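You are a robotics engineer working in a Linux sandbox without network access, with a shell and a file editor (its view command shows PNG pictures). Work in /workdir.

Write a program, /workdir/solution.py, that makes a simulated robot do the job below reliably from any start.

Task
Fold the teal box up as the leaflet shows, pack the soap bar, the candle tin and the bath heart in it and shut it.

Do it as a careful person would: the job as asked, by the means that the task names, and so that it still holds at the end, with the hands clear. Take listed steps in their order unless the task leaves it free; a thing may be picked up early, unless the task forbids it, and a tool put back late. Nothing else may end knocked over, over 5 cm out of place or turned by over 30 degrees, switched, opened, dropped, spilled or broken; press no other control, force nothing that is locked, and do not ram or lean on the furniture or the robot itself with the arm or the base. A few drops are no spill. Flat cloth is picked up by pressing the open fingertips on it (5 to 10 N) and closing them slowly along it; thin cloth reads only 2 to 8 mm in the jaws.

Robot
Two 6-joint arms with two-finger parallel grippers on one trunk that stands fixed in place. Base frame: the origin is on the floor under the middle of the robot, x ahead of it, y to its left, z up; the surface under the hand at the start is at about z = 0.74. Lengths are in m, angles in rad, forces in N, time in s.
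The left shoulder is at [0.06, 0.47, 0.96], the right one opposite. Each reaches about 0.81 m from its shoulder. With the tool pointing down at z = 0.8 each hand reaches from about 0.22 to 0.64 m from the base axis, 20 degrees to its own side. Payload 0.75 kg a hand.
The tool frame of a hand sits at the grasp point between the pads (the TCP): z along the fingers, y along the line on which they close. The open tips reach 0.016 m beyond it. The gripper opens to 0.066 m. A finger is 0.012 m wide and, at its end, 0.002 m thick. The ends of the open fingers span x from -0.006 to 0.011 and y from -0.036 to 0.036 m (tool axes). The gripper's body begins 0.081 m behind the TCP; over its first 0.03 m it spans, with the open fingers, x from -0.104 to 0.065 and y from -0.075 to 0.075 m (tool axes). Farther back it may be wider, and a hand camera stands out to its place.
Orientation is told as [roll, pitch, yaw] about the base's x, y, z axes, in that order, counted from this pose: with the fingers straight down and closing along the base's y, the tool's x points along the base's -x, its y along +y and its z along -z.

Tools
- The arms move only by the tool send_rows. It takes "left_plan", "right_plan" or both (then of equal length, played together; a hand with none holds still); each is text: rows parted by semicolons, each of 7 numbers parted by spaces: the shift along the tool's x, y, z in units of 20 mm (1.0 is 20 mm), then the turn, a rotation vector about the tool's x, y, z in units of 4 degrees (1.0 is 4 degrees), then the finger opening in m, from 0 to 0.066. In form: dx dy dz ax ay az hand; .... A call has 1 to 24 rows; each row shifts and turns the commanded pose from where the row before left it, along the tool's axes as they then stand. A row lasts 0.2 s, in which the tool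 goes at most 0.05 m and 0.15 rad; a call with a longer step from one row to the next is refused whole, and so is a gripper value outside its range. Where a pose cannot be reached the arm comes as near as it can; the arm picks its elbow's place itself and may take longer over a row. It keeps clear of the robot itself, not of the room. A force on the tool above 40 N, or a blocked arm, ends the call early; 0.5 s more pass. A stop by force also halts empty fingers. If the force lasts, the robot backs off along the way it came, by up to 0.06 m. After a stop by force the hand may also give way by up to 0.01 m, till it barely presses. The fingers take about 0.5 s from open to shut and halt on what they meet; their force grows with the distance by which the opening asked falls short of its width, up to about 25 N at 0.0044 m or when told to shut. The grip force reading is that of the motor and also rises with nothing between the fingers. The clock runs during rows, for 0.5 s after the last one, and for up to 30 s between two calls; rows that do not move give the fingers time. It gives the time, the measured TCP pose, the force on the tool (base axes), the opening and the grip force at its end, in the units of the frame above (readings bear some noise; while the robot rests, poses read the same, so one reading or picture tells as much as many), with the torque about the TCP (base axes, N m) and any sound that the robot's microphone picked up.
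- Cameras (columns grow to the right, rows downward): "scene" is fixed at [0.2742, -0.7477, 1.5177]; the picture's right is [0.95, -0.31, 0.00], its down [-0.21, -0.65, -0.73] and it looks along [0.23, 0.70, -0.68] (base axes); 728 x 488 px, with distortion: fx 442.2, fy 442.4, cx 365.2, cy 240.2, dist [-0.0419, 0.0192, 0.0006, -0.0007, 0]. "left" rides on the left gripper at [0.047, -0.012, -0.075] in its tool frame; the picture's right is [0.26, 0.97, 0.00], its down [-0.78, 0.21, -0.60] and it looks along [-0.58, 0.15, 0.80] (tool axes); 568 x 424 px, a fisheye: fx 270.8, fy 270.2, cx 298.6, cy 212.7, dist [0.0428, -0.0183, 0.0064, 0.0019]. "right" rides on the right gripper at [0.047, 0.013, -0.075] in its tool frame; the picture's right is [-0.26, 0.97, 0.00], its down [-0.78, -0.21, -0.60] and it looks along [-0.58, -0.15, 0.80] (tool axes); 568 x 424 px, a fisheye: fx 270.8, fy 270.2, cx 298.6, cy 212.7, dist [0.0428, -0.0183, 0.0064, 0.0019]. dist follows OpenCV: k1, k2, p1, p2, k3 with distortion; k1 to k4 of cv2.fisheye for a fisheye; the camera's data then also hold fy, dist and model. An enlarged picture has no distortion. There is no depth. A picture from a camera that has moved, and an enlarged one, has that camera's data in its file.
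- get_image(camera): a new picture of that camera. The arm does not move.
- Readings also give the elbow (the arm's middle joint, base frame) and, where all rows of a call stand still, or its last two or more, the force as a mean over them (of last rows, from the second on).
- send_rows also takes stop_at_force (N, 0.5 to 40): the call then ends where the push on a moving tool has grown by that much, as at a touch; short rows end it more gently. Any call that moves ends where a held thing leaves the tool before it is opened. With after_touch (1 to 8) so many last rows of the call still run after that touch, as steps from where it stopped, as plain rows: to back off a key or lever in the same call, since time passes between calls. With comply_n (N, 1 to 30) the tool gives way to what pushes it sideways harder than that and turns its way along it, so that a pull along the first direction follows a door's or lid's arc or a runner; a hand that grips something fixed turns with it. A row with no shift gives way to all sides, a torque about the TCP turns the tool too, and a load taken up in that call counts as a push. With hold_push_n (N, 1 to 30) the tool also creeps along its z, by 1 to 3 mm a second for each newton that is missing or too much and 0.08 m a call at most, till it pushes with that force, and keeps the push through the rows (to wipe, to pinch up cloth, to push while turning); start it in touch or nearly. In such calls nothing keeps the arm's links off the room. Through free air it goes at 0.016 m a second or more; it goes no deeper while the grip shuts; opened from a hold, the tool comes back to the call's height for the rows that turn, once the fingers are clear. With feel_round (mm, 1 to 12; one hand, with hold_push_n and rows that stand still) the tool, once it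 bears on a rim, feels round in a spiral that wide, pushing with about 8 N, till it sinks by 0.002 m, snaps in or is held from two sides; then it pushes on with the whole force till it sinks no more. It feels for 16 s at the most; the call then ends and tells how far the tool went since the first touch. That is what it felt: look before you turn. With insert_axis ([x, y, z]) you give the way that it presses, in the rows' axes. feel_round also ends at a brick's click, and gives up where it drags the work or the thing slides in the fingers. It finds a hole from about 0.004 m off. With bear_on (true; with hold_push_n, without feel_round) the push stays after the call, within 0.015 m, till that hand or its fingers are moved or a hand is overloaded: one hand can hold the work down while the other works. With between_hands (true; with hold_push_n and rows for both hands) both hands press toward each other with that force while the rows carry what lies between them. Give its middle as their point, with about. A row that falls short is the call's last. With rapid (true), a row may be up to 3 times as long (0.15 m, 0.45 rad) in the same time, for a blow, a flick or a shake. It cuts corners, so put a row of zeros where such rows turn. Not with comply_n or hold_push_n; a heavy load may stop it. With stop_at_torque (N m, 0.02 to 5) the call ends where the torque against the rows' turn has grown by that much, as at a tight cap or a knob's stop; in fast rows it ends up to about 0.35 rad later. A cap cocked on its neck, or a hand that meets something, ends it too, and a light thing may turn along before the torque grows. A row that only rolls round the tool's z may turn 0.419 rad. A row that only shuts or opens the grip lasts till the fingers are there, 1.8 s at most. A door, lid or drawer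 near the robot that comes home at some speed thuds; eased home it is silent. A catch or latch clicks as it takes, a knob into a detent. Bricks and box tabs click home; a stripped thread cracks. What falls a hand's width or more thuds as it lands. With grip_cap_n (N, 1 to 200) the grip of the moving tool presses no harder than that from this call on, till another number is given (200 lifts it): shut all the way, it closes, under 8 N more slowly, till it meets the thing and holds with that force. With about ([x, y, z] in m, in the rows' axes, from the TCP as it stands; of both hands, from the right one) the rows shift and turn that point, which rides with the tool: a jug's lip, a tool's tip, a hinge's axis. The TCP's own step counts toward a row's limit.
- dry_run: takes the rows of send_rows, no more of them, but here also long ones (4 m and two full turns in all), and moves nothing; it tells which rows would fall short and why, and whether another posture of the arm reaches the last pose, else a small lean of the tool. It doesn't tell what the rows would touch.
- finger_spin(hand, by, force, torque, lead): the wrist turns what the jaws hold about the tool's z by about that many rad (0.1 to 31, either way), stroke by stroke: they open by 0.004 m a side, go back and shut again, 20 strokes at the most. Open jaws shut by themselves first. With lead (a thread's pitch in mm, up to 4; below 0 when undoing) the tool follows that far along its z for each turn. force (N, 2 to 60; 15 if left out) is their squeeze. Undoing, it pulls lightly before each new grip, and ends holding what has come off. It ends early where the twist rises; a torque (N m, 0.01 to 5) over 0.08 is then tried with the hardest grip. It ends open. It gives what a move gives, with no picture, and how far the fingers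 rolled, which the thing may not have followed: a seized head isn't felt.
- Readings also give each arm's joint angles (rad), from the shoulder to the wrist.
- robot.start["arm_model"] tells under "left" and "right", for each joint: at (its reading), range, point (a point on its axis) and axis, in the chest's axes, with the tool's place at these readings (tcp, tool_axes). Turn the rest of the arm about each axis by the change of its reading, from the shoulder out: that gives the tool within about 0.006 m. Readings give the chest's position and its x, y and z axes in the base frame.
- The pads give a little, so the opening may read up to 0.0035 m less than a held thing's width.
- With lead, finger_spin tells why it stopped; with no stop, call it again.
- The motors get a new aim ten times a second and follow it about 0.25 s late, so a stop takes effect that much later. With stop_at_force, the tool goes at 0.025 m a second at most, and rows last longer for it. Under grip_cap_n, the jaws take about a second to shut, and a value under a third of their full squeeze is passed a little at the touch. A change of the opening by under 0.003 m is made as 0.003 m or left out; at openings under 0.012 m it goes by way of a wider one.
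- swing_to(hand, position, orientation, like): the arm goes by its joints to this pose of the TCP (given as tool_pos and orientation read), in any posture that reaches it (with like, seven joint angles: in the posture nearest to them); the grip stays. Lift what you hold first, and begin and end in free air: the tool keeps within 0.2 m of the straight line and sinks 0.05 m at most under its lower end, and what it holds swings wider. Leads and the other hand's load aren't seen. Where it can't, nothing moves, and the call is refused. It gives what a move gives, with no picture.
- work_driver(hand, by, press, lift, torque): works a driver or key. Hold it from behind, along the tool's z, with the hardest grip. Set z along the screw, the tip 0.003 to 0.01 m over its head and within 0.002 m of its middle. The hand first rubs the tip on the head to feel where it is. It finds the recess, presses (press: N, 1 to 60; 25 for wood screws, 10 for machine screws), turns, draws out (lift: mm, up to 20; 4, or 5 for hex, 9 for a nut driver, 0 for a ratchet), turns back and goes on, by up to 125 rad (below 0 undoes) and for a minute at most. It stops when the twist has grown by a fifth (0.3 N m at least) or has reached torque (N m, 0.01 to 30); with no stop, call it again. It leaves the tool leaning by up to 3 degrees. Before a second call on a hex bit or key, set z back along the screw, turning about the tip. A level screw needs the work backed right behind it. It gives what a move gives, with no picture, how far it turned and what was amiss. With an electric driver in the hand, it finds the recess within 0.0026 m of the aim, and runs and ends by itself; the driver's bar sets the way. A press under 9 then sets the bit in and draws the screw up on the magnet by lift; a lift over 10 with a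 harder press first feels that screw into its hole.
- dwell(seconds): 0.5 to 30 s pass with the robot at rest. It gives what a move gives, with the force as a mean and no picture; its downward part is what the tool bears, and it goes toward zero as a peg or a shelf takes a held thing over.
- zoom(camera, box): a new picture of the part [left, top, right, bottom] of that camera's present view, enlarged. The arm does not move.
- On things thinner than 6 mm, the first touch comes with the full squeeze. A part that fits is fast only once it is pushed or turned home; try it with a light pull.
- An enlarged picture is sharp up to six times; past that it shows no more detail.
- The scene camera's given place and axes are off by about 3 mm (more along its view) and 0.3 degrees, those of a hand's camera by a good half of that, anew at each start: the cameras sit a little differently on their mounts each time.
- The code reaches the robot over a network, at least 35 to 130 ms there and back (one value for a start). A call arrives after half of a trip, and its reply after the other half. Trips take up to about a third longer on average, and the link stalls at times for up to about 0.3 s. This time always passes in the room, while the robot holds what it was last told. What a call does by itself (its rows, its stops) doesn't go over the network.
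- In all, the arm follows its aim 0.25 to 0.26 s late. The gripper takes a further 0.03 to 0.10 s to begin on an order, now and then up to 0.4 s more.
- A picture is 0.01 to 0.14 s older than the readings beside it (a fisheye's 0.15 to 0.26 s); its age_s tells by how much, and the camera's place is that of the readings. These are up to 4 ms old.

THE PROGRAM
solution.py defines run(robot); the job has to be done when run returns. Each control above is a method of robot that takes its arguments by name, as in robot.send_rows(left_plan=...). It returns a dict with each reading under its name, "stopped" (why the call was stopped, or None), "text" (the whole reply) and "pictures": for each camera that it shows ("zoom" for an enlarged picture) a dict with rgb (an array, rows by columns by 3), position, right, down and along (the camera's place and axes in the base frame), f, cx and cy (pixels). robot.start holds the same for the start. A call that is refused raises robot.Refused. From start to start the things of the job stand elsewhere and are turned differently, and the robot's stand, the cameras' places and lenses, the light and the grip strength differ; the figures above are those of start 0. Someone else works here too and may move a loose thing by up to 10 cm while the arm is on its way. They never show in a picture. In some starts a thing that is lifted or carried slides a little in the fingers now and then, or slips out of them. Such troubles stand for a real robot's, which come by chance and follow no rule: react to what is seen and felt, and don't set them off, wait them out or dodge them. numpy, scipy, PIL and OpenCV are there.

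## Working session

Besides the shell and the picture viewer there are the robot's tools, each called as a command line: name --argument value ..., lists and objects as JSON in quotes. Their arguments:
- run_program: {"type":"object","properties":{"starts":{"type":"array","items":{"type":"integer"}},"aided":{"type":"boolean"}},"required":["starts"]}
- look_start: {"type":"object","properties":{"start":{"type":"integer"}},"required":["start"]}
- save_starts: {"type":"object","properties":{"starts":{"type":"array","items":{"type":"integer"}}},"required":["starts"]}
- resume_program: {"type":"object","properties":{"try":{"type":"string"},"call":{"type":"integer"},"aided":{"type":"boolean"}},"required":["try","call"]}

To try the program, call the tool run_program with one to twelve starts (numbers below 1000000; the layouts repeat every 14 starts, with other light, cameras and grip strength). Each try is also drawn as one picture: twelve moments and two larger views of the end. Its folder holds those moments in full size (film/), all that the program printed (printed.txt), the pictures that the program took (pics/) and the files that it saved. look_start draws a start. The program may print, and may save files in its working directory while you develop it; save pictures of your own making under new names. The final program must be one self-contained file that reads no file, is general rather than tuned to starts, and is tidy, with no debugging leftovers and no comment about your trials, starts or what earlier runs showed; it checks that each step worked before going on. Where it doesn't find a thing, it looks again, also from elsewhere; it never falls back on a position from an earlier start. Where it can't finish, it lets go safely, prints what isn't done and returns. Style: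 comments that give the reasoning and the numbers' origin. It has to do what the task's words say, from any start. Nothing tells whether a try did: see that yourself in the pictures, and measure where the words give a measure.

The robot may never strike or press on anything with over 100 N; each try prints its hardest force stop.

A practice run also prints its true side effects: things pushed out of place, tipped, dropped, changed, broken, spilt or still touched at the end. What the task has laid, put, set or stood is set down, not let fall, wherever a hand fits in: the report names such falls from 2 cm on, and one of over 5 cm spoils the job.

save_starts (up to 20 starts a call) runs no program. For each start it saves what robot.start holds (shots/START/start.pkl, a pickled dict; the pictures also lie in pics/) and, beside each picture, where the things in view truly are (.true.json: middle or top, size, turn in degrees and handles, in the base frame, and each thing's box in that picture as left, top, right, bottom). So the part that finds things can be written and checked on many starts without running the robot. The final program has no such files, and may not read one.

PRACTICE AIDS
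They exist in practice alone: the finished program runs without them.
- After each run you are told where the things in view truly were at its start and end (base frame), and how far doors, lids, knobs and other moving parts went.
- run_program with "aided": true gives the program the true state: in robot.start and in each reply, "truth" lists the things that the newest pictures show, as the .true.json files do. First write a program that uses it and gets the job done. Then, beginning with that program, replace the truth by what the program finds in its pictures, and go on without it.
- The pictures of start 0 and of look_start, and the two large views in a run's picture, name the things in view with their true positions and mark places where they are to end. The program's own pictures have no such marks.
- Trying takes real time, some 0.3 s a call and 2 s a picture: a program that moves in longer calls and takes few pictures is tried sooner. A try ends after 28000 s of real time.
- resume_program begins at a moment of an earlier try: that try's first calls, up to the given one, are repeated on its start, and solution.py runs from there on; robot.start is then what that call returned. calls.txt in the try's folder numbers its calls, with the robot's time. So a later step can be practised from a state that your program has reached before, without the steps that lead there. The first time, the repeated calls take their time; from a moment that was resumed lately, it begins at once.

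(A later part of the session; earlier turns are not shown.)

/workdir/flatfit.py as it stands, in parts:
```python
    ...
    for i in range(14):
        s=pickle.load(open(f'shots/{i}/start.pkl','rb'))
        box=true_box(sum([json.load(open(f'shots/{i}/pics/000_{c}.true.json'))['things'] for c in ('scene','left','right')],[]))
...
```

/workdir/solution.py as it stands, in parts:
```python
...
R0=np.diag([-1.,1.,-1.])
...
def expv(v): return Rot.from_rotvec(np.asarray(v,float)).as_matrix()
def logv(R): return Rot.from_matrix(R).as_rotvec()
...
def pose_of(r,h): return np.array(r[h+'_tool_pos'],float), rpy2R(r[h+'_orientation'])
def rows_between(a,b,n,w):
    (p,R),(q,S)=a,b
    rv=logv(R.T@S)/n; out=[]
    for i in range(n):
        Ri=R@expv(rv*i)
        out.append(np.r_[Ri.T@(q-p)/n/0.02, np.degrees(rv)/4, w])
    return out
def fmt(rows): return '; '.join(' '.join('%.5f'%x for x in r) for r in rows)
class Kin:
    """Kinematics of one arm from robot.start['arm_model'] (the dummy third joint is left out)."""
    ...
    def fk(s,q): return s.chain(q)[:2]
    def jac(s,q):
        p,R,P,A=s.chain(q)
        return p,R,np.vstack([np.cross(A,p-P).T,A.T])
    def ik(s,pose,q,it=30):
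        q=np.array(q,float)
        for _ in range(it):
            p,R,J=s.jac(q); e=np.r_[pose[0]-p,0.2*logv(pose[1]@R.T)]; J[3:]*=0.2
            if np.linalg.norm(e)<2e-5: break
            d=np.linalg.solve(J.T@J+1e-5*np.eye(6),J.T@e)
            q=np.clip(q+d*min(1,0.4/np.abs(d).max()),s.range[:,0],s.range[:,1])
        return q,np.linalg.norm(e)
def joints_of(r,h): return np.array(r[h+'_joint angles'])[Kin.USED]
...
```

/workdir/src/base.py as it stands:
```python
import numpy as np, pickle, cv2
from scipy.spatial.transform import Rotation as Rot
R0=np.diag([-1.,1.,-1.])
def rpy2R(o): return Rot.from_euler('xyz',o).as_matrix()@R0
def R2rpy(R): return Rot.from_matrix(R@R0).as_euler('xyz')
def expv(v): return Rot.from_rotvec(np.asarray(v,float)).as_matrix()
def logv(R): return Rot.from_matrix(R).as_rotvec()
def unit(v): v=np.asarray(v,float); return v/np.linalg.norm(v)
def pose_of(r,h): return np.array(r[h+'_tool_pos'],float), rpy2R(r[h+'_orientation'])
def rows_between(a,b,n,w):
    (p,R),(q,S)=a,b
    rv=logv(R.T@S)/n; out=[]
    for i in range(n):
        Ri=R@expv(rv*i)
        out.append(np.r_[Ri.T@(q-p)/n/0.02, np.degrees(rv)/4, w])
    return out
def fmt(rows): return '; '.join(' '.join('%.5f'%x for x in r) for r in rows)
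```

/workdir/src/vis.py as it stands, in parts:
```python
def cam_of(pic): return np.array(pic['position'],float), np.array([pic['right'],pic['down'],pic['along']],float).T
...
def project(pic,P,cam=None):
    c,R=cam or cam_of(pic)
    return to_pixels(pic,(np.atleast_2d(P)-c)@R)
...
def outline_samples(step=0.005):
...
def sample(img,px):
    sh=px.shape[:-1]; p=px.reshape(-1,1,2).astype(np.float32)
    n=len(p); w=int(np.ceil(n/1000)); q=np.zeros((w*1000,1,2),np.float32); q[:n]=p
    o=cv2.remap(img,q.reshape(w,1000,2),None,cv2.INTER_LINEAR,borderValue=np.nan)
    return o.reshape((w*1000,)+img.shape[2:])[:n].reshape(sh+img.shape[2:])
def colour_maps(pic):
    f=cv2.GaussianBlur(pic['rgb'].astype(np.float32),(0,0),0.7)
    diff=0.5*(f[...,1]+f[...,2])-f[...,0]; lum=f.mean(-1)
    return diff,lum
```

```bash
cd /workdir; cat > src/rig.py <<'EOF'
HANDS=('left','right')
FRICTION=np.radians([0.30,0.55,0.50,0.20,0.15,0.30])
def blend(a,b,f): return a[0]+f*(b[0]-a[0]),a[1]@expv(f*logv(a[1].T@b[1]))
class Arm:
    def __init__(s,start,h):
        s.name=h; s.kin=Kin(start,h); s.off=np.zeros(6); s.mount=np.zeros(6)
        s.cmd=pose_of(start,h); s.q=s.kin.q0.copy(); s.qc=s.q.copy(); s.bias=np.zeros(6); s.dir=np.zeros(6)
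        s.grip=0.066; s.read(start); s.aim=s.q.copy()
    def read(s,r):
        s.pose=pose_of(r,s.name); s.q=s.kin.ik(s.pose,joints_of(r,s.name),4)[0]
        s.width=r[s.name+'_gripper_width']; s.force=np.array(r[s.name+'_contact_force']); s.squeeze=r[s.name+'_gripper_force']
    def tool(s): return s.kin.fk(s.q+s.off)
    def target(s): return s.kin.fk(s.aim+s.off)
    def lens(s,pic):
        """The camera's nominal place on the tool."""
        c,C=cam_of(pic); p,R=s.pose
        return R.T@(c-p),R.T@C
def hand_camera(tool,lens,mount):
    p,R=tool; return p+R@(lens[0]+mount[:3]),R@expv(mount[3:])@lens[1]
class Rig:
    def __init__(s,robot):
        s.robot=robot; s.arm={h:Arm(robot.start,h) for h in HANDS}; s.scene=np.zeros(6); s.n=0; s.time=0
    def call(s,name,**k):
        r=getattr(s.robot,name)(**k); s.n+=1
        if 'time' in r:
            s.time=r['time']
            for a in s.arm.values(): a.read(r)
        return r
    def picture(s,cam,box=None):
        r=s.call('get_image',camera=cam) if box is None else s.call('zoom',camera=cam,box=[int(v) for v in box])
        pic=dict(r['pictures'][cam if box is None else 'zoom']); pic['name']=cam; s.truth=r.get('truth')
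        if cam!='scene': a=s.arm[cam]; pic['q']=a.q.copy(); pic['lens']=a.lens(pic); pic['width']=a.width
        pic['cam']=s.camera(pic)
        return pic
    def camera(s,pic):
        if pic['name']=='scene':
            c,C=cam_of(pic); return c+s.scene[:3],expv(s.scene[3:])@C
        a=s.arm[pic['name']]; return hand_camera(a.kin.fk(pic['q']+a.off),pic['lens'],a.mount)
    def move(s,speed=0.1,turn=0.55,learn=True,rest=0,fresh=(),**paths):
        """paths: per hand a list of (position, rotation, opening) in the true base frame, played together."""
        legs=max(len(p) for p in paths.values())
        way={}
        for h,p in paths.items():
            a=s.arm[h]
            if h in fresh: a.aim=a.q.copy()
            w=[a.target()+(a.grip,)]
            for x in list(p)+[p[-1]]*(legs-len(p)): w.append((np.asarray(x[0],float),x[1],x[2] if len(x)>2 and x[2] is not None else w[-1][2]))
            way[h]=w
        steps={h:[] for h in way}
        for i in range(legs):
            n=max(int(np.ceil(max(np.linalg.norm(w[i+1][0]-w[i][0])/(speed*0.2),np.linalg.norm(logv(w[i][1].T@w[i+1][1]))/(turn*0.2),1e-6))) for w in way.values())
            for h,w in way.items():
                steps[h]+=[blend(w[i],w[i+1],(k+1)/n)+(w[i][2]+(w[i+1][2]-w[i][2])*(k+1)/n,) for k in range(n)]
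        rows={}; track={}
        for h,st in steps.items():
            a=s.arm[h]; q=a.aim; cmd=a.cmd; d=a.dir.copy(); at=a.q.copy(); out=[]
            for p,R,w in st+[st[-1]]*rest:
                qt,e=a.kin.ik((p,R),q+a.off); q=qt-a.off
                if e>0.004: raise RuntimeError('%s hand cannot reach %s (%.3f)'%(h,np.round(p,3),e))
                moving=np.abs(q-at)>0.0006
                d=np.where(moving,np.sign(q-at),d); at=np.where(moving,q,at)
                qc=q+a.bias+FRICTION*d; new=a.kin.fk(qc)
                out.append((new,w,q,qc,d))
            track[h]=out
        # a change of direction makes the command jump across the dead band; split rows that grow too long
        seq=[]; last={h:s.arm[h].cmd for h in track}
        for i in range(len(next(iter(track.values())))):
            n=max(int(np.ceil(max(np.linalg.norm(t[i][0][0]-last[h][0])/0.048,np.linalg.norm(logv(last[h][1].T@t[i][0][1]))/0.145,1e-6))) for h,t in track.items())
            for k in range(n): seq.append({h:(blend(last[h],t[i][0],(k+1)/n),)+t[i][1:] for h,t in track.items()})
            last={h:t[i][0] for h,t in track.items()}
        size=int(np.ceil(len(seq)/np.ceil(len(seq)/24)))
        for i in range(0,len(seq),size):
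            part=seq[i:i+size]; plans={}; q0={h:s.arm[h].q.copy() for h in track}
            for h in track:
                a=s.arm[h]; rows=[]
                for x in part:
                    rows+=rows_between(a.cmd,x[h][0],1,float(np.clip(x[h][1],0,0.066))); a.cmd,a.grip,a.aim,a.qc,a.dir=x[h]
                plans[h+'_plan']=fmt(rows)
            r=s.call('send_rows',**plans)
            if r['stopped']: print('STOPPED',s.n,r['stopped']); return r
        for h in track:
            a=s.arm[h]
            if learn is True or (learn and h in learn):
                moved=np.abs(a.q-q0[h])>0.002
                a.bias=np.clip(a.bias+np.where(moved,0.6,0.4)*(a.aim-a.q),-0.03,0.03)
        return r
    def settle(s,tol=0.001,tries=4,**goals):
        for _ in range(tries):
            off={h:g for h,g in goals.items() if np.linalg.norm(s.arm[h].tool()[0]-g[0])>tol}
            if not off: break
            s.move(**{h:[g] for h,g in off.items()})
def aim(head,lean,roll=0.):
    """Tool rotation: fingers lean by `lean` from straight down towards the compass heading `head` (degrees)."""
    return expv([0,0,np.radians(head)])@expv([0,-np.radians(lean),0])@R0@expv([0,0,np.radians(roll)])
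EOF
cat > src/cal.py <<'EOF'
import itertools
from scipy.optimize import least_squares
def flat_outline():
    _,P,O=outline_samples()
    covered=np.zeros(len(P),bool)
    for Q in POLY.values():
        c=(Q[:,:2]*1000).astype(np.float32)
        covered|=[cv2.pointPolygonTest(c,(float(p[0]),float(p[1])),False)>=0 for p in (P+O*0.006)*1000]
    return P[~covered]+[0,0,HALF],O[~covered]
FLAT_P,FLAT_O=flat_outline()
def find_edges(diff,lum,a,nn,rng):
    ss=np.arange(-rng-3,rng+3.1,0.5); D=sample(diff,a[:,None]+nn[:,None]*ss[None,:,None])
    ok=np.isfinite(D).all(1); D=np.nan_to_num(D)
    g=D[:,:-8]-D[:,8:]; k=np.clip(g.argmax(1),2,g.shape[1]-3)
    w=np.take_along_axis(D,k[:,None]+np.arange(-2,11),1); hi,lo=w[:,0],w[:,-1]
    fr=np.clip((w-lo[:,None])/np.maximum(hi-lo,1)[:,None],0,1)
    e=a+nn*(ss[k-2]+0.5*(fr.sum(1)-0.5))[:,None]
    beyond=np.nan_to_num(sample(lum,e[:,None]+nn[:,None]*np.arange(2,10)[None,:,None])).max(1)
    return e,ok&(hi-lo>18)&(beyond>80)&(lo<0.4*hi)
def image_normals(pic,cam,P,T,O):
    a=project(pic,P,cam); t=project(pic,P+T*0.001,cam)-a
    n=np.c_[t[:,1],-t[:,0]]; n/=np.linalg.norm(n,axis=1)[:,None]+1e-12
    return a,n*np.sign(((project(pic,P+O*0.001,cam)-a)*n).sum(1))[:,None]
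def locate_camera(pic,box,search=0.):
    """Camera pose from the flat blank's outline."""
    Rb=expv([0,0,box[2]]); t=np.r_[box[:2],TABLE+HALF]; P=FLAT_P@Rb.T+t; O=FLAT_O@Rb.T; T=np.cross([0,0,1.],O)
    c0,C0=pic['cam']; diff,lum=colour_maps(pic)
    cam=lambda x:(c0+x[:3],expv(x[3:])@C0)
    x=np.zeros(6)
    if search:
        teal=diff/(lum+15)>0.25; sign=cv2.GaussianBlur(teal.astype(np.float32)-((lum>70)&~teal),(0,0),4)
        A=np.vstack([P[::2]-O[::2]*0.008,P[::2]+O[::2]*0.008]); sg=np.repeat([1,-1],len(A)//2)
        grid=[np.r_[0,0,0,r] for r in itertools.product(np.radians(np.arange(-search,search+0.1,1.5)),repeat=3)]
        x=max(grid,key=lambda g:np.nansum(sample(sign,project(pic,A,cam(g)))*sg))
    for rng in (16,10,6,4,3):
        a,nn=image_normals(pic,cam(x),P,T,O); e,ok=find_edges(diff,lum,a,nn,rng)
        if ok.sum()<30: return None
        f=lambda x:np.r_[((project(pic,P[ok],cam(x))-e[ok])*nn[ok]).sum(1),x[:3]/0.02,x[3:]/0.1]
        r=least_squares(f,x,loss='cauchy',f_scale=max(0.5,rng/6)); x=r.x
    good=int((np.abs(r.fun[:-6])<0.6).sum())
    if good<0.85*ok.sum() or good<60: return None
    c,C=cam(x); B=np.kron(np.eye(2),Rb.T)
    cov=B@np.linalg.inv(r.jac.T@r.jac)@B.T*0.6**2+np.diag([0.0005]*3+[0.0022]*3)**2*(pic['name']!='scene')
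    return dict(name=pic['name'],q=pic.get('q'),lens=pic.get('lens'),nominal=cam_of(pic),c=Rb.T@(c-t),C=Rb.T@C,W=np.linalg.cholesky(np.linalg.inv(cov)).T,n=good)
def adjust(rig,sights,box):
    L,R=rig.arm['left'],rig.arm['right']
    sd=np.r_[np.tile(np.r_[np.radians([1.2,.5,.5,3,1.2,2.5]),.0015,.0015,.0025,[.003]*3],2),[.004]*3,[.005]*3]
    def f(x):
        Rb=expv([0,0,x[32]]); t=np.r_[x[30:32],TABLE+HALF]; out=[x[:30]/sd]
        for s in sights:
            if s['name']=='scene': c,C=s['nominal'][0]+x[24:27],expv(x[27:30])@s['nominal'][1]
            else:
                i=12*HANDS.index(s['name']); c,C=hand_camera(rig.arm[s['name']].kin.fk(s['q']+x[i:i+6]),s['lens'],x[i+6:i+12])
            out.append(s['W']@np.r_[Rb.T@(c-t)-s['c'],logv(Rb.T@C@s['C'].T)])
        return np.concatenate(out)
    r=least_squares(f,np.r_[L.off,L.mount,R.off,R.mount,rig.scene,box],loss='soft_l1',f_scale=2.,x_scale=np.r_[sd,.003,.003,.01],max_nfev=15); x=r.x
    L.off,L.mount,R.off,R.mount,rig.scene=x[:30].reshape(5,6).copy()
    return x[30:],np.sqrt((r.fun[30:].reshape(-1,6)**2).mean(1))
EOF
cat > src/dev.py <<'EOF'
import base64, sys, io
np.set_printoptions(precision=1,suppress=True,linewidth=220)
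NAMES={'teal box':'floor','teal box lid':'lid','teal box inner wall':'inner','teal box back wall':'back','teal box front wall':'front','teal box wall top':'top','teal box right side':'sideR','teal box left side':'sideL','teal box right lid wing':'wingR','teal box left lid wing':'wingL','teal box right front ear':'fearR','teal box left front ear':'fearL','teal box right back ear':'bearR','teal box left back ear':'bearL','teal box lid flap':'flap'}
LOG=[]
def log(*a):
    LOG.append(' '.join(str(x) for x in a))
    with open('log.txt','w') as f: f.write('\n'.join(LOG)+'\n')
def angles_of(T): return {NAMES[t['name']]:t['now'] for t in T or [] if 'now' in t and t['name'] in NAMES}
def truth_line(T):
    b=[t for t in T or [] if t['name']=='teal box']
    return (('box %s y%.0f t%s '%(b[0]['centre'],b[0]['yaw'],b[0]['tilt'])) if b else '')+' '.join('%s %.0f'%kv for kv in sorted(angles_of(T).items()) if abs(kv[1])>0.5)
def save_pic(pic,name): cv2.imwrite(name+'.jpg',pic['rgb'][...,::-1],[1,92])
def zoom_at(rig,P,half=0.08,cam='scene',ref=None):
    ref=ref or rig.ref
    a=project(ref,P,rig.camera(ref))[0]; d=np.linalg.norm(np.asarray(P)-rig.camera(ref)[0]); r=max(half*ref['f']/d,41)
    a=np.clip(a,[r*1.5,r],[728-r*1.5,488-r])
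    return rig.picture('scene',[a[0]-r*1.5,a[1]-r,a[0]+r*1.5,a[1]+r])
def checkpoint(name,rig,**k):
    rb=rig.robot; rig.robot=None
    d=dict(rig.__dict__); d['arm']={h:dict(a.__dict__,kin=dict(a.kin.__dict__)) for h,a in rig.arm.items()}
    d['ref']={k:v for k,v in rig.ref.items() if k!='rgb'}
    pickle.dump((d,k),open('cp_%s.pkl'%name,'wb')); rig.robot=rb; log('checkpoint',name,'call',rig.n)
def restore(robot):
    d,k=pickle.loads(base64.b64decode(STATE)); rig=Rig.__new__(Rig); rig.__dict__.update(d); rig.robot=robot; arms={}
    for h,v in d['arm'].items():
        a=Arm.__new__(Arm); a.__dict__.update(v); a.kin=Kin.__new__(Kin); a.kin.__dict__.update(v['kin']); arms[h]=a
    rig.arm=arms
    return rig,k
def truth_box(T):
    T={t['name']:t for t in T}; b=T['teal box']
    return np.r_[b['centre'][:2],np.radians(b['yaw'])]
def calibrate_dev(rig):
    box=truth_box(rig.robot.start['truth']); sights=[]
    rig.ref=rig.picture('scene')
    for k in ('scene','left','right'):
        s=locate_camera(rig.picture(k),box,6 if k!='scene' else 0)
        if s: sights.append(s)
    box,res=adjust(rig,sights,box)
    m=box[:2]+expv([0,0,box[2]])[:2,1]*0.05
    for i,(dx,dy,z,head,lean,roll) in enumerate([(-.04,.15,.9,40,10,0),(-.04,.15,.84,80,30,-50),(0,.13,.83,30,30,50),(-.06,.16,.84,60,5,-70),(-.02,.14,.82,70,20,70),(-.03,.14,.86,50,25,0)]):
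        rig.move(speed=0.15,rest=1,**{h:[([m[0]+dx,m[1]+s*dy,z],aim(-s*head,lean,s*roll))] for h,s in zip(HANDS,(1,-1))})
        for h in HANDS:
            s=locate_camera(rig.picture(h),box,3 if i<2 else 0)
            if s: sights.append(s)
        box,res=adjust(rig,sights,box)
    log('box',box[:2]*1000,np.degrees(box[2]),'res',res,[s['n'] for s in sights])
    for h,a in rig.arm.items(): log(h,'off',np.degrees(a.off),'mount',a.mount[:3]*1000,np.degrees(a.mount[3:]),'bias',np.degrees(a.bias))
    return box
EOF
cat > build.py <<'EOF'
import sys,base64,os
parts=['base','kin','vis','rig','cal']+[p for p in ('track','plan') if os.path.exists(f'src/{p}.py')]+['dev']
s=''.join(open(f'src/{p}.py').read() for p in parts)
if len(sys.argv)>2: s+='STATE=%r\n'%base64.b64encode(open(sys.argv[2],'rb').read())
open('solution.py','w').write(s+open(sys.argv[1]).read())
compile(open('solution.py').read(),'solution.py','exec')
EOF
cat > sheet.py <<'EOF'
import sys,glob,cv2,numpy as np
d=sys.argv[1] if sys.argv[1]!='-' else sorted(glob.glob('runs/*'))[-1]
fs=sum([sorted(glob.glob(d+'/'+p)) for p in sys.argv[4:]],[]); c=int(sys.argv[2]); w=int(sys.argv[3]); h=int(w*0.67)
W=np.zeros((h*((len(fs)+c-1)//c),w*c,3),np.uint8)
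for i,f in enumerate(fs):
    im=cv2.imread(f); k=min(w/im.shape[1],h/im.shape[0]); im=cv2.resize(im,None,fx=k,fy=k,interpolation=cv2.INTER_AREA)[:h,:w]
    im=(255*(im/255.)**0.7).astype(np.uint8)
    cv2.putText(im,f.split('/')[-1][:-4],(3,16),0,0.55,(0,0,255),2); W[i//c*h:i//c*h+im.shape[0],i%c*w:i%c*w+im.shape[1]]=im
cv2.imwrite('pics/s.png',W)
EOF
mkdir -p exp; cat > exp/e1.py <<'EOF'
def run(robot):
    rig=Rig(robot); box=calibrate_dev(rig); checkpoint('cal',rig,box=box)
    R=rig.arm['right']; L=rig.arm['left']
    rig.move(left=[([0.3,0.3,0.92],aim(-40,10))],right=[([0.40,-0.40,0.85],aim(20,0))])
    for i,(head,w) in enumerate([(0,0.066),(90,0.066),(90,0),(0,0)]):
        g=(np.array([0.40,-0.42,0.79]),aim(head-10,0),w); rig.move(right=[g],rest=3); 
        e=[(R.tool()[0]-g[0])*1000]
        for k in range(3): rig.move(right=[g]); e.append((R.tool()[0]-g[0])*1000)
        log(*e)
        p=zoom_at(rig,g[0]+[0,0,0.06],0.11); save_pic(p,'f%d'%i); pickle.dump((p,R.tool(),R.width),open('f%d.pkl'%i,'wb'))
    for z in list(np.arange(0.766,0.725,-0.003))+list(np.arange(0.73,0.77,0.006)):
        rig.move(right=[(np.array([0.40,-0.42,z]),g[1])],learn=False,rest=2)
        log('%.1f'%(z*1000),R.tool()[0]*1000,R.force,'lag',np.degrees(R.qc-R.bias-R.q).round(2))
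EOF
python3 build.py exp/e1.py
```

```text
(no output)
```

run_program --starts '[4]' --aided true

```text
start 4: the program ran to its end; ended at 76 s after 65 calls; force stops 2, the hardest at 43 N; side effects: none; picture: runs/006_start4/film.png
truly, at the start (base frame, m): teal box middle [0.368, -0.004, 0.741], turned 178.0 degrees; soap bar middle [0.3, 0.245, 0.752], turned 112.0 degrees; teal box inside top [0.368, -0.006, 0.743], turned 178.0 degrees; candle tin middle [0.528, -0.404, 0.753], turned 135.0 degrees; bath heart middle [0.546, 0.358, 0.751], turned 119.0 degrees; teal box back wall middle [0.364, -0.121, 0.741], turned to -0.0 degrees (shut 90.0, open 0.0); teal box right back ear middle [0.252, -0.117, 0.741], turned to 0.0 degrees (shut 90.0, open 0.0); teal box right side middle [0.256, 0.0, 0.741], turned to 0.0 degrees (shut 90.0, open 0.0); teal box left back ear middle [0.476, -0.124, 0.741], turned to 0.0 degrees (shut 90.0, open 0.0); teal box lid middle [0.361, -0.233, 0.741], turned to 0.0 degrees (shut 90.0, open 0.0); teal box left side middle [0.48, -0.008, 0.741], turned to 0.0 degrees (shut 90.0, open 0.0); teal box right lid wing middle [0.259, -0.233, 0.741], turned to 0.0 degrees (shut 90.0, open 0.0); teal box inner wall middle [0.374, 0.171, 0.741], turned to 0.0 degrees (shut 90.0, open 0.0); teal box wall top middle [0.373, 0.142, 0.741], turned to -0.0 degrees (shut 90.0, open 0.0); teal box right front ear middle [0.26, 0.117, 0.741], turned to -0.0 degrees (shut 90.0, open 0.0); teal box front wall middle [0.372, 0.113, 0.741], turned to -0.0 degrees (shut 90.0, open 0.0)
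truly, at the end (base frame, m): teal box middle [0.368, -0.004, 0.741], turned 178.0 degrees; soap bar middle [0.3, 0.245, 0.752], turned 112.0 degrees; teal box inside top [0.368, -0.006, 0.743], turned 178.0 degrees; candle tin middle [0.528, -0.404, 0.753], turned 135.0 degrees; bath heart middle [0.546, 0.358, 0.751], turned 119.0 degrees; teal box lid flap middle [0.357, -0.34, 0.741], turned to 0.0 degrees (shut 90.0, open 0.0); teal box lid middle [0.361, -0.233, 0.741], turned to 0.0 degrees (shut 90.0, open 0.0); teal box left lid wing middle [0.462, -0.24, 0.741], turned to 0.0 degrees (shut 90.0, open 0.0); teal box inner wall middle [0.374, 0.171, 0.741], turned to 0.0 degrees (shut 90.0, open 0.0); teal box right lid wing middle [0.259, -0.233, 0.741], turned to 0.0 degrees (shut 90.0, open 0.0); teal box wall top middle [0.373, 0.142, 0.741], turned to -0.0 degrees (shut 90.0, open 0.0); teal box right front ear middle [0.26, 0.117, 0.741], turned to -0.0 degrees (shut 90.0, open 0.0); teal box front wall middle [0.372, 0.113, 0.741], turned to -0.0 degrees (shut 90.0, open 0.0); teal box back wall middle [0.364, -0.121, 0.741], turned to -0.0 degrees (shut 90.0, open 0.0); teal box left back ear middle [0.476, -0.124, 0.741], turned to 0.0 degrees (shut 90.0, open 0.0); teal box left front ear middle [0.484, 0.11, 0.741], turned to -0.0 degrees (shut 90.0, open 0.0)
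truly, parts that move: teal box back wall turns from 90 (shut) to 0 (open) degrees: -0 at the start, -0 to -0 on the way, -0 at the end; teal box right back ear turns from 90 (shut) to 0 (open) degrees: 0 at the start, 0 to 0 on the way, 0 at the end; teal box right side turns from 90 (shut) to 0 (open) degrees: 0 at the start, 0 to 0 on the way, 0 at the end; teal box left back ear turns from 90 (shut) to 0 (open) degrees: 0 at the start, 0 to 0 on the way, 0 at the end; teal box lid turns from 90 (shut) to 0 (open) degrees: 0 at the start, 0 to 0 on the way, 0 at the end; teal box left side turns from 90 (shut) to 0 (open) degrees: 0 at the start, 0 to 0 on the way, 0 at the end; teal box right lid wing turns from 90 (shut) to 0 (open) degrees: 0 at the start, 0 to 0 on the way, 0 at the end; teal box inner wall turns from 90 (shut) to 0 (open) degrees: 0 at the start, 0 to 0 on the way, 0 at the end
STOPPED 53 stopped in row 3 (right hand): the force on the tool passed its limit at 43 N (the readings are from after the stop); the commanded pose is now the measured one
STOPPED 58 stopped in row 3 (right hand): the force on the tool passed its limit at 42 N (the readings are from after the stop); the commanded pose is now the measured one
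```

```bash
cd /workdir; d=$(ls -d runs/* | tail -1); cat $d/log.txt; python3 sheet.py - 2 728 'f?.jpg'
```

```text
box [365.4  -4.8] 178.03672334029673 res [0.1 0.9 0.9 1.1 0.5 1.  0.7 1.1 0.7 1.  0.6 0.4 0.7 0.4] [302, 186, 213, 181, 198, 182, 154, 158, 164, 89, 97, 167, 176, 176]
left off [-1.2 -0.2 -0.   3.5  1.   3.2] mount [-1.2 -0.3  3.6] [-0.1 -0.1 -0. ] bias [ 0.  -0.4  0.1  0.4 -0.1 -0.4]
right off [ 0.  -0.1  0.2  0.1  0.5 -1.2] mount [-0.8 -0.8 -0. ] [-0.3 -0.2  0. ] bias [ 0.1  0.2 -0.  -1.  -0.3  1. ]
checkpoint cal call 23
[-1.1  2.  -2.6] [-1.3  0.5 -1.5] [ 1.4  0.1 -0. ] [-0.8  0.8  0.1]
[ 2.3 -0.3  0.7] [-0.5 -0.4 -0.6] [-1.4  0.8 -0.6] [-0.2 -0.1  1.8]
[ 0.2 -0.2  1.4] [-0.5  0.7  0.1] [1.7 0.9 0.3] [-1.2 -1.  -1.9]
[1.4 0.2 1.3] [-1.1 -0.4 -0.7] [0.5 0.9 0.1] [0.5 0.  0. ]
766.0 [ 398.9 -419.4  763.5] [0.7 0.1 0.4] lag [-0.3  0.3  0.1 -0.1  0.8 -0.2]
763.0 [ 400.2 -419.   761.3] [-1.9  0.2  1. ] lag [-0.3  0.1 -0.1 -0.7 -0.1  0.3]
760.0 [ 399.7 -419.4  758.5] [1.5 0.2 0.7] lag [-0.3  0.3  0.6 -0.6 -0.1  0.3]
757.0 [ 399.1 -419.5  755.9] [0.6 0.4 2.5] lag [-0.4  0.4  0.5 -0.3 -0.1  0.1]
754.0 [ 399.3 -419.6  755.8] [-7.5 -0.8  9.9] lag [-0.2  0.9 -0.6 -0.8 -0.5  0.2]
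751.0 [ 399.3 -419.6  755.7] [-6.9 -2.  17.6] lag [ 0.3  1.4 -0.6 -0.5 -0.9  0.5]
748.0 [ 399.5 -419.7  755.5] [-12.3  -2.8  26.7] lag [ 0.3  1.9 -0.6 -0.5 -1.4  0.5]
745.0 [ 399.6 -419.7  755.4] [-14.6  -3.5  34.3] lag [ 0.3  2.3 -0.6 -0.5 -1.9  0.5]
742.0 [ 400.  -416.9  755.8] [-0.6  0.4  1. ] lag [ 0.   2.9 -0.7 -1.  -2.1  0.7]
739.0 [ 400.4 -417.9  755.9] [-2.2  2.4  8.1] lag [-0.5  3.5 -0.7 -0.8 -2.5  0.8]
736.0 [ 400.5 -418.   755.8] [-6.3  1.3 16.6] lag [-0.4  4.  -0.8 -0.8 -3.   1. ]
733.0 [ 400.6 -418.   755.7] [-8.4  1.5 28.1] lag [-0.4  4.5 -0.9 -0.7 -3.3  0.9]
730.0 [ 400.7 -418.1  755.6] [-11.5   0.2  33.9] lag [-0.5  5.  -1.  -0.7 -3.6  0.8]
727.0 [ 400.4 -417.8  756. ] [-1.3 -1.8  8.6] lag [-0.4  5.6 -1.  -0.9 -4.4  0.9]
730.0 [ 400.3 -417.8  756.1] [0.5 0.  1. ] lag [-0.4  5.1 -0.9 -1.  -3.9  1. ]
736.0 [ 398.8 -417.7  759.8] [ 1.9  0.7 -1.8] lag [-0.5  4.7 -0.8 -0.9 -4.   0.9]
742.0 [ 398.4 -417.8  765.8] [ 1.3  0.3 -2.2] lag [-0.4  4.6 -0.7 -1.  -4.2  1. ]
748.0 [ 398.6 -417.6  771.9] [ 1.9 -0.4 -2.2] lag [-0.5  4.6 -0.7 -1.  -4.1  0.9]
754.0 [ 398.  -417.8  776.7] [ 0.7  0.5 -1.6] lag [-0.5  4.4 -0.7 -1.  -4.   0.9]
760.0 [ 397.4 -418.5  783.1] [ 0.1  0.7 -3.1] lag [-0.3  4.5 -0.6 -1.  -4.2  1.2]
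766.0 [ 396.1 -418.9  788.5] [-0.8  0.2 -1.8] lag [-0.3  4.4 -0.7 -0.9 -4.3  1.1]
```

View /workdir/pics/s.png

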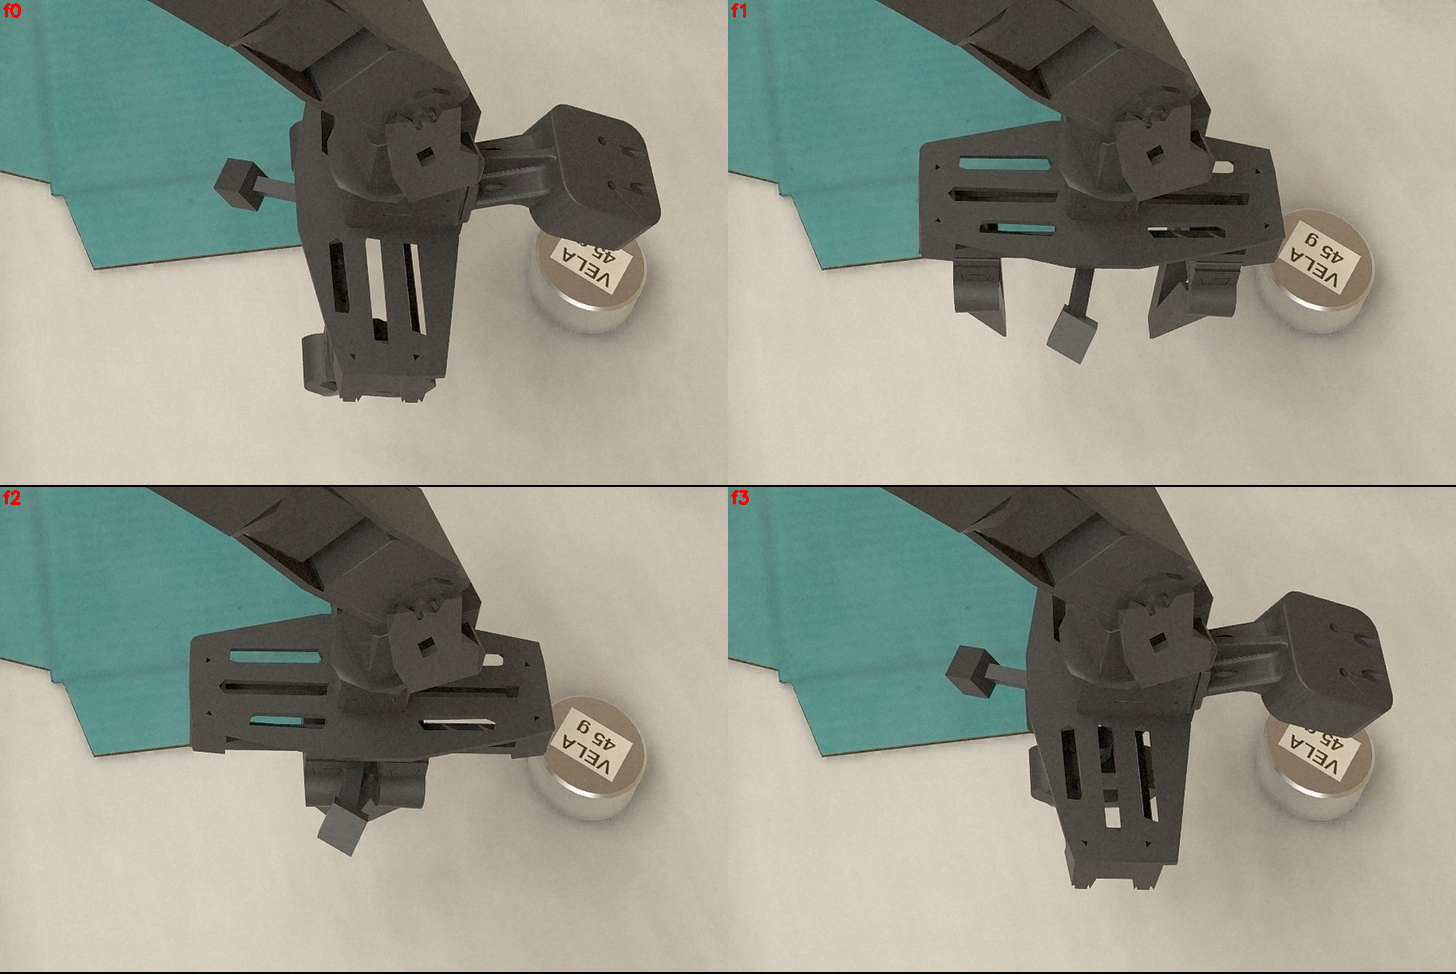

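```bash
cd /workdir; cat > lay.py <<'EOF'
from flatfit import *
W=np.zeros((200*5,390*3+0,3),np.uint8)
s_=0.0036
for i in range(14):
    s=pickle.load(open(f'shots/{i}/start.pkl','rb')); pic=s['pictures']['scene']
    Y,X=np.meshgrid(np.arange(390)*-s_+0.7,np.arange(200)*-s_+0.82)
    P=np.c_[X.ravel(),Y.ravel(),np.full(X.size,0.74)]
    im=np.nan_to_num(sample(pic['rgb'].astype(np.float32),project(pic,P))).reshape(200,390,3).astype(np.uint8).copy()
    for x in (0.2,0.3,0.4,0.5,0.6): cv2.line(im,(0,int((0.82-x)/s_)),(390,int((0.82-x)/s_)),(255,0,0),1)
    for y in (-0.4,-0.2,0,0.2,0.4): cv2.line(im,(int((0.7-y)/s_),0),(int((0.7-y)/s_),200),(255,0,0) if y else (255,255,0),1)
    cv2.putText(im,str(i),(5,20),0,0.7,(255,255,0),2)
    W[i//3*200:i//3*200+200,i%3*390:i%3*390+390]=im
    print(i,pic['position'],pic['f'],end='; ')
cv2.imwrite('pics/s.png',W[...,::-1])
EOF
python3 lay.py
```

```text
0 [ 0.2742 -0.7477  1.5177] 442.2; 1 [ 0.3699 -0.7499  1.3782] 496.6; 2 [-0.0334 -1.0265  1.6263] 626.0; 3 [ 0.0733 -0.8769  1.3648] 604.7; 4 [ 0.2527 -0.7517  1.5218] 469.4; 5 [ 0.1566 -0.7207  1.6218] 423.2; 6 [-0.3898 -0.9907  2.1064] 626.0; 7 [ 0.2688 -0.6896  1.4063] 477.7; 8 [0.1064 0.7242 1.3681] 603.0; 9 [ 0.1868 -0.5821  1.6653] 544.9; 10 [0.3324 0.5977 1.6078] 545.4; 11 [ 0.2534 -0.675   1.4981] 520.0; 12 [-0.434   0.4912  1.8292] 626.0; 13 [-0.0438  0.7804  1.3797] 626.0; 
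```

View /workdir/pics/s.png

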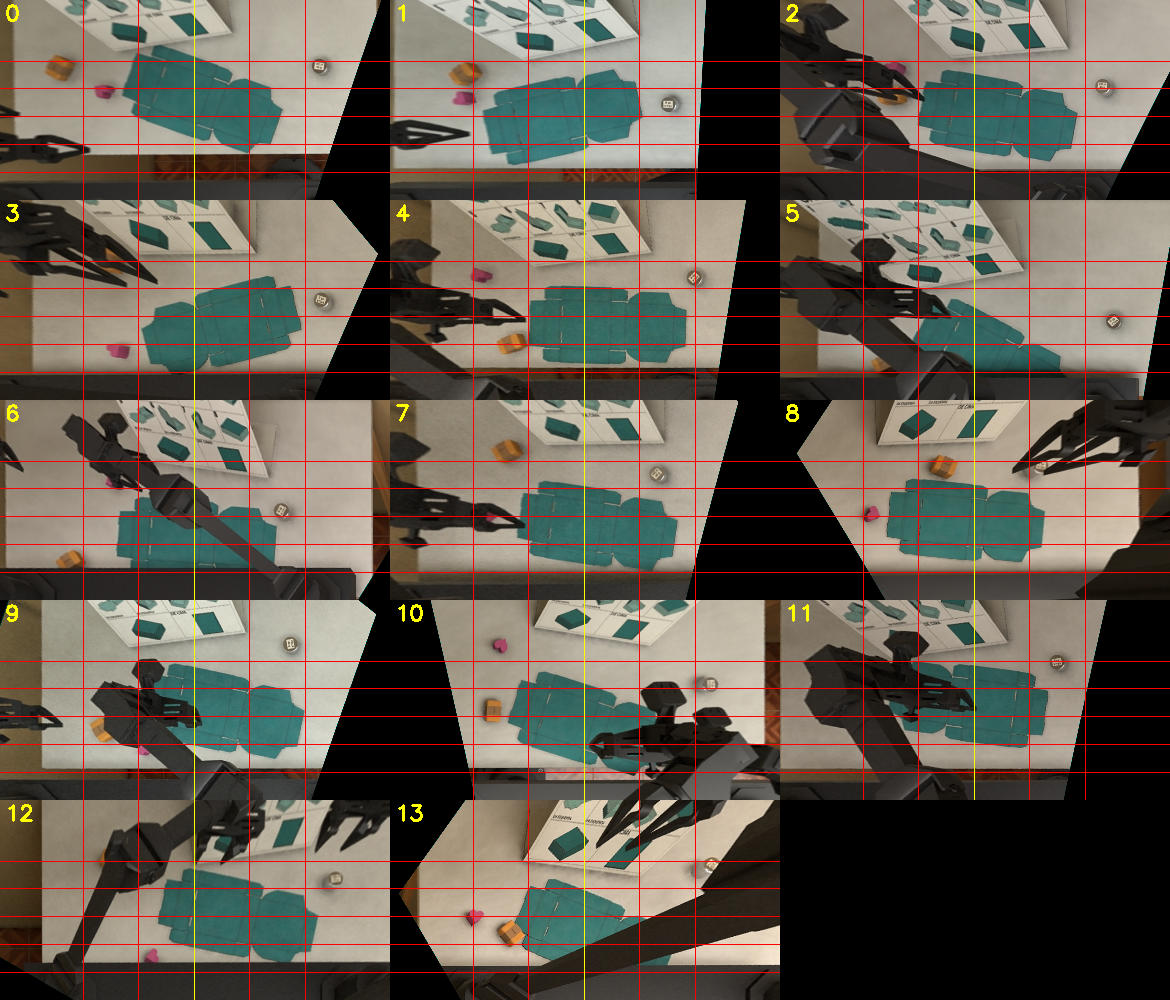

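```bash
cd /workdir; python3 - <<'EOF'
s=open('src/rig.py').read()
s=s.replace("""            if r['stopped']: print('STOPPED',s.n,r['stopped']); return r
""","""            if r['stopped']:
                print('STOPPED',s.n,r['stopped'])
                for h in track:
                    a=s.arm[h]; a.cmd=a.pose; a.aim=a.q.copy(); a.qc=a.q.copy(); a.dir=np.zeros(6)
                return r
""")
open('src/rig.py','w').write(s)
EOF
cat > exp/e2.py <<'EOF'
def run(robot):
    rig,k=restore(robot); box=k['box']
    R=rig.arm['right']; L=rig.arm['left']
    cam=rig.camera(rig.ref)[0]; P=np.array([0.42,-0.3,1.0]); d=unit(P-cam)
    z=unit(np.array([1,0,0])-d*d[0]); y=np.cross(z,d)
    rig.move(left=[([0.3,0.3,0.92],aim(-40,10))],right=[([0.40,-0.30,0.95],aim(20,40))])
    for i,(a,w) in enumerate([(0,0.04),(90,0.04),(180,0.04)]):
        Rt=np.c_[d,y,z]@expv([0,0,np.radians(-a+0)])
        try: rig.move(right=[(P,Rt,w)],rest=3)
        except Exception as e: log(e); continue
        p=zoom_at(rig,P-z*0.04,0.05); save_pic(p,'f%d'%i); pickle.dump((p,R.tool(),R.width),open('f%d.pkl'%i,'wb'))
    for i,w in enumerate([0.066,0.04,0.02,0]):
        rig.move(left=[([0.3,0.3,0.92],aim(-40,10),w)],rest=4); p=rig.picture('left');pickle.dump((p,L.tool(),L.width),open('h%d.pkl'%i,'wb'))
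EOF
python3 build.py exp/e2.py runs/006_start4/cp_cal.pkl
```

```text
(no output)
```

resume_program --try "006_start4" --call 23 --aided true

```text
start 4: the program ran to its end; ended at 43 s after 13 calls; force stops 0; side effects: none; picture: runs/007_start4/film.png
truly, at the start (base frame, m): teal box middle [0.368, -0.004, 0.741], turned 178.0 degrees; soap bar middle [0.3, 0.245, 0.752], turned 112.0 degrees; teal box inside top [0.368, -0.006, 0.743], turned 178.0 degrees; candle tin middle [0.528, -0.404, 0.753], turned 135.0 degrees; bath heart middle [0.546, 0.358, 0.751], turned 119.0 degrees; teal box back wall middle [0.364, -0.121, 0.741], turned to -0.0 degrees (shut 90.0, open 0.0); teal box right back ear middle [0.252, -0.117, 0.741], turned to 0.0 degrees (shut 90.0, open 0.0); teal box right side middle [0.256, 0.0, 0.741], turned to 0.0 degrees (shut 90.0, open 0.0); teal box left back ear middle [0.476, -0.124, 0.741], turned to 0.0 degrees (shut 90.0, open 0.0); teal box lid middle [0.361, -0.233, 0.741], turned to 0.0 degrees (shut 90.0, open 0.0); teal box left side middle [0.48, -0.008, 0.741], turned to 0.0 degrees (shut 90.0, open 0.0); teal box right lid wing middle [0.259, -0.233, 0.741], turned to 0.0 degrees (shut 90.0, open 0.0); teal box inner wall middle [0.374, 0.171, 0.741], turned to 0.0 degrees (shut 90.0, open 0.0); teal box wall top middle [0.373, 0.142, 0.741], turned to -0.0 degrees (shut 90.0, open 0.0); teal box right front ear middle [0.26, 0.117, 0.741], turned to -0.0 degrees (shut 90.0, open 0.0); teal box front wall middle [0.372, 0.113, 0.741], turned to -0.0 degrees (shut 90.0, open 0.0)
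truly, at the end (base frame, m): teal box middle [0.368, -0.004, 0.741], turned 178.0 degrees; soap bar middle [0.3, 0.245, 0.752], turned 112.0 degrees; teal box inside top [0.368, -0.006, 0.743], turned 178.0 degrees; candle tin middle [0.528, -0.404, 0.753], turned 135.0 degrees; bath heart middle [0.546, 0.358, 0.751], turned 119.0 degrees; teal box inner wall middle [0.374, 0.171, 0.741], turned to 0.0 degrees (shut 90.0, open 0.0); teal box wall top middle [0.373, 0.142, 0.741], turned to -0.0 degrees (shut 90.0, open 0.0); teal box right front ear middle [0.26, 0.117, 0.741], turned to -0.0 degrees (shut 90.0, open 0.0); teal box front wall middle [0.372, 0.113, 0.741], turned to -0.0 degrees (shut 90.0, open 0.0); teal box left lid wing middle [0.462, -0.24, 0.741], turned to 0.0 degrees (shut 90.0, open 0.0); teal box lid flap middle [0.357, -0.34, 0.741], turned to 0.0 degrees (shut 90.0, open 0.0); teal box lid middle [0.361, -0.233, 0.741], turned to 0.0 degrees (shut 90.0, open 0.0); teal box right lid wing middle [0.259, -0.233, 0.741], turned to 0.0 degrees (shut 90.0, open 0.0); teal box left back ear middle [0.476, -0.124, 0.741], turned to 0.0 degrees (shut 90.0, open 0.0); teal box left front ear middle [0.484, 0.11, 0.741], turned to -0.0 degrees (shut 90.0, open 0.0); teal box back wall middle [0.364, -0.121, 0.741], turned to -0.0 degrees (shut 90.0, open 0.0)
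truly, parts that move: teal box back wall turns from 90 (shut) to 0 (open) degrees: -0 at the start, -0 to -0 on the way, -0 at the end; teal box right back ear turns from 90 (shut) to 0 (open) degrees: 0 at the start, 0 to 0 on the way, 0 at the end; teal box right side turns from 90 (shut) to 0 (open) degrees: 0 at the start, 0 to 0 on the way, 0 at the end; teal box left back ear turns from 90 (shut) to 0 (open) degrees: 0 at the start, 0 to 0 on the way, 0 at the end; teal box lid turns from 90 (shut) to 0 (open) degrees: 0 at the start, 0 to 0 on the way, 0 at the end; teal box left side turns from 90 (shut) to 0 (open) degrees: 0 at the start, 0 to 0 on the way, 0 at the end; teal box right lid wing turns from 90 (shut) to 0 (open) degrees: 0 at the start, 0 to 0 on the way, 0 at the end; teal box inner wall turns from 90 (shut) to 0 (open) degrees: 0 at the start, 0 to 0 on the way, 0 at the end
```

```bash
cd /workdir; d=$(ls -d runs/* | tail -1); cat $d/log.txt; cat > fing.py <<'EOF'
from flatfit import *
import glob
d=sorted(glob.glob('runs/*'))[-1]; out=[]
for i in range(3):
    try: pic,(p,R),w=pickle.load(open(d+f'/f{i}.pkl','rb'))
    except: continue
    print(w)
    k=6; Z,A=np.meshgrid(np.arange(-0.12,0.03,0.001/k),np.arange(-0.05,0.05,0.001/k)*(1.0))
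    off=0.0
    X=np.c_[np.zeros(Z.size),A.ravel(),Z.ravel()] if i!=1 else np.c_[A.ravel(),np.full(Z.size,0.0),Z.ravel()]
    im=np.nan_to_num(sample(pic['rgb'].astype(np.float32),project(pic,X@R.T+p,pic['cam']))).reshape(Z.shape+(3,))
    im=(255*(im/255)**0.6).astype(np.uint8).copy()
    for z in range(-120,30,10): cv2.line(im,((z+120)*k,0),((z+120)*k,600),(255,0,0) if z else (255,255,0),1); cv2.putText(im,str(z),((z+120)*k,12),0,0.4,(255,255,0),1)
    for z in range(-50,50,10): cv2.line(im,(0,(z+50)*k),(900,(z+50)*k),(255,0,0) if z else (255,255,0),1); cv2.putText(im,str(z),(0,(z+50)*k),0,0.4,(255,255,0),1)
    out.append(im)
cv2.imwrite('pics/s.png',np.vstack(out[:2])[...,::-1])
EOF
python3 fing.py
```

```text
right hand cannot reach [ 0.4 -0.3  1. ] (0.017)
0.0392
0.0392
```

View /workdir/pics/s.png

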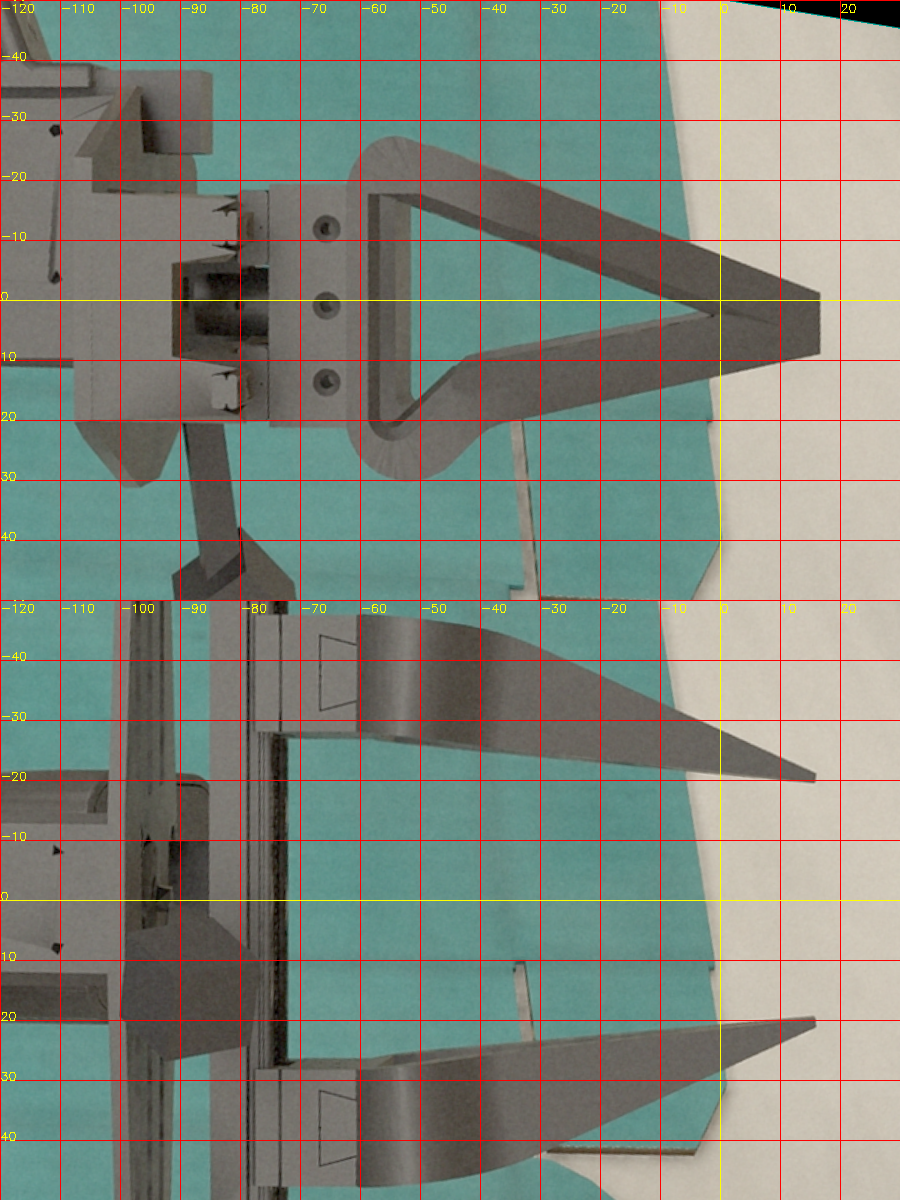

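```bash
cd /workdir; cat > src/plan.py <<'EOF'
UP=np.array([0,0,1.]); TIP=0.016; TIP_X=0.0035
def axes(z,n,flip=None):
    """Tool rotation with the fingers along z, closing along +-n; the big camera block (-x) goes on top or to `flip`."""
    z=unit(z); y=unit(n-z*(n@z)); x=np.cross(y,z)
    if (x@(UP if flip is None else flip))>0: x,y=-x,-y
    return np.c_[x,y,z]
def at_tip(P,R,w=0.,pad=None):
    """Pose that puts the middle of the finger ends at P; with pad, the end of the finger whose pad faces that way."""
    off=R@[TIP_X,0,TIP]
    if pad is not None: off=off-R[:,1]*np.sign(R[:,1]@pad)*w/2
    return np.asarray(P)-off,R,w
def tip_drop(R,pad=None):
    """How far the finger end's lowest corner lies under the point that at_tip places."""
    return 0.0052*abs(R[2,0])+0.0017*(abs(R[2,1]) if pad is None else max(0,R[2,1]*np.sign(R[:,1]@pad)))
def tip_of(a,pad=None):
    p,R=a.tool(); return p-at_tip(np.zeros(3),R,a.width,pad)[0]
EOF
cat > exp/e3.py <<'EOF'
def run(robot):
    rig,k=restore(robot); box=k['box']
    R=rig.arm['right']; L=rig.arm['left']
    Rb=expv([0,0,box[2]]); U,V=Rb[:,0],Rb[:,1]; B=lambda u,v,z:np.r_[box[:2],TABLE]+Rb@np.array([u,v,z])/1000
    inv=lambda P:Rb.T@(P-np.r_[box[:2],TABLE])*1000
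    RL=aim(-60,40); d=tip_drop(RL)*1000
    a,b=np.radians([20,35]); n=U*np.cos(a)+UP*np.sin(a); z=np.cos(b)*(U*np.sin(a)-UP*np.cos(a))-V*np.sin(b)
    RR=axes(z,n); e=tip_drop(RR,n)*1000; w=0.03
    F=lambda u,zz:at_tip(B(u,70,zz+e),RR,w,n)
    def st(tag,pic=False):
        r=rig.call('dwell',seconds=0.5)
        log(tag,'L',inv(tip_of(L))-[0,0,d],L.force,'R',inv(tip_of(R,n))-[0,0,e],R.force,truth_line(r['truth']))
        if pic: save_pic(zoom_at(rig,B(-125,50,15),0.05),'p%02d'%rig.n)
    rig.move(left=[at_tip(B(20,-50,60),RL)],right=[F(-145,50)])
    rig.move(left=[at_tip(B(20,-50,10+d),RL)],right=[F(-145,8)],speed=0.05); st('above',1)
    rig.move(left=[at_tip(B(20,-50,0+d),RL)],right=[F(-145,-0.5)],speed=0.02,learn=False); st('down',1)
    rig.move(right=[F(-138,-0.5)],speed=0.02,learn=False); st('near')
    rig.move(right=[F(-132,-0.5)],speed=0.02,learn=False); st('push',1)
    for ang in (5,10,20,30,45):
        t=np.radians(ang); r=45
        rig.move(right=[F(-86.5-r*np.cos(t),r*np.sin(t))],speed=0.02,learn=False); st('ang %d'%ang,1)
    checkpoint('a',rig,box=box)
EOF
python3 build.py exp/e3.py runs/006_start4/cp_cal.pkl
```

```text
(no output)
```

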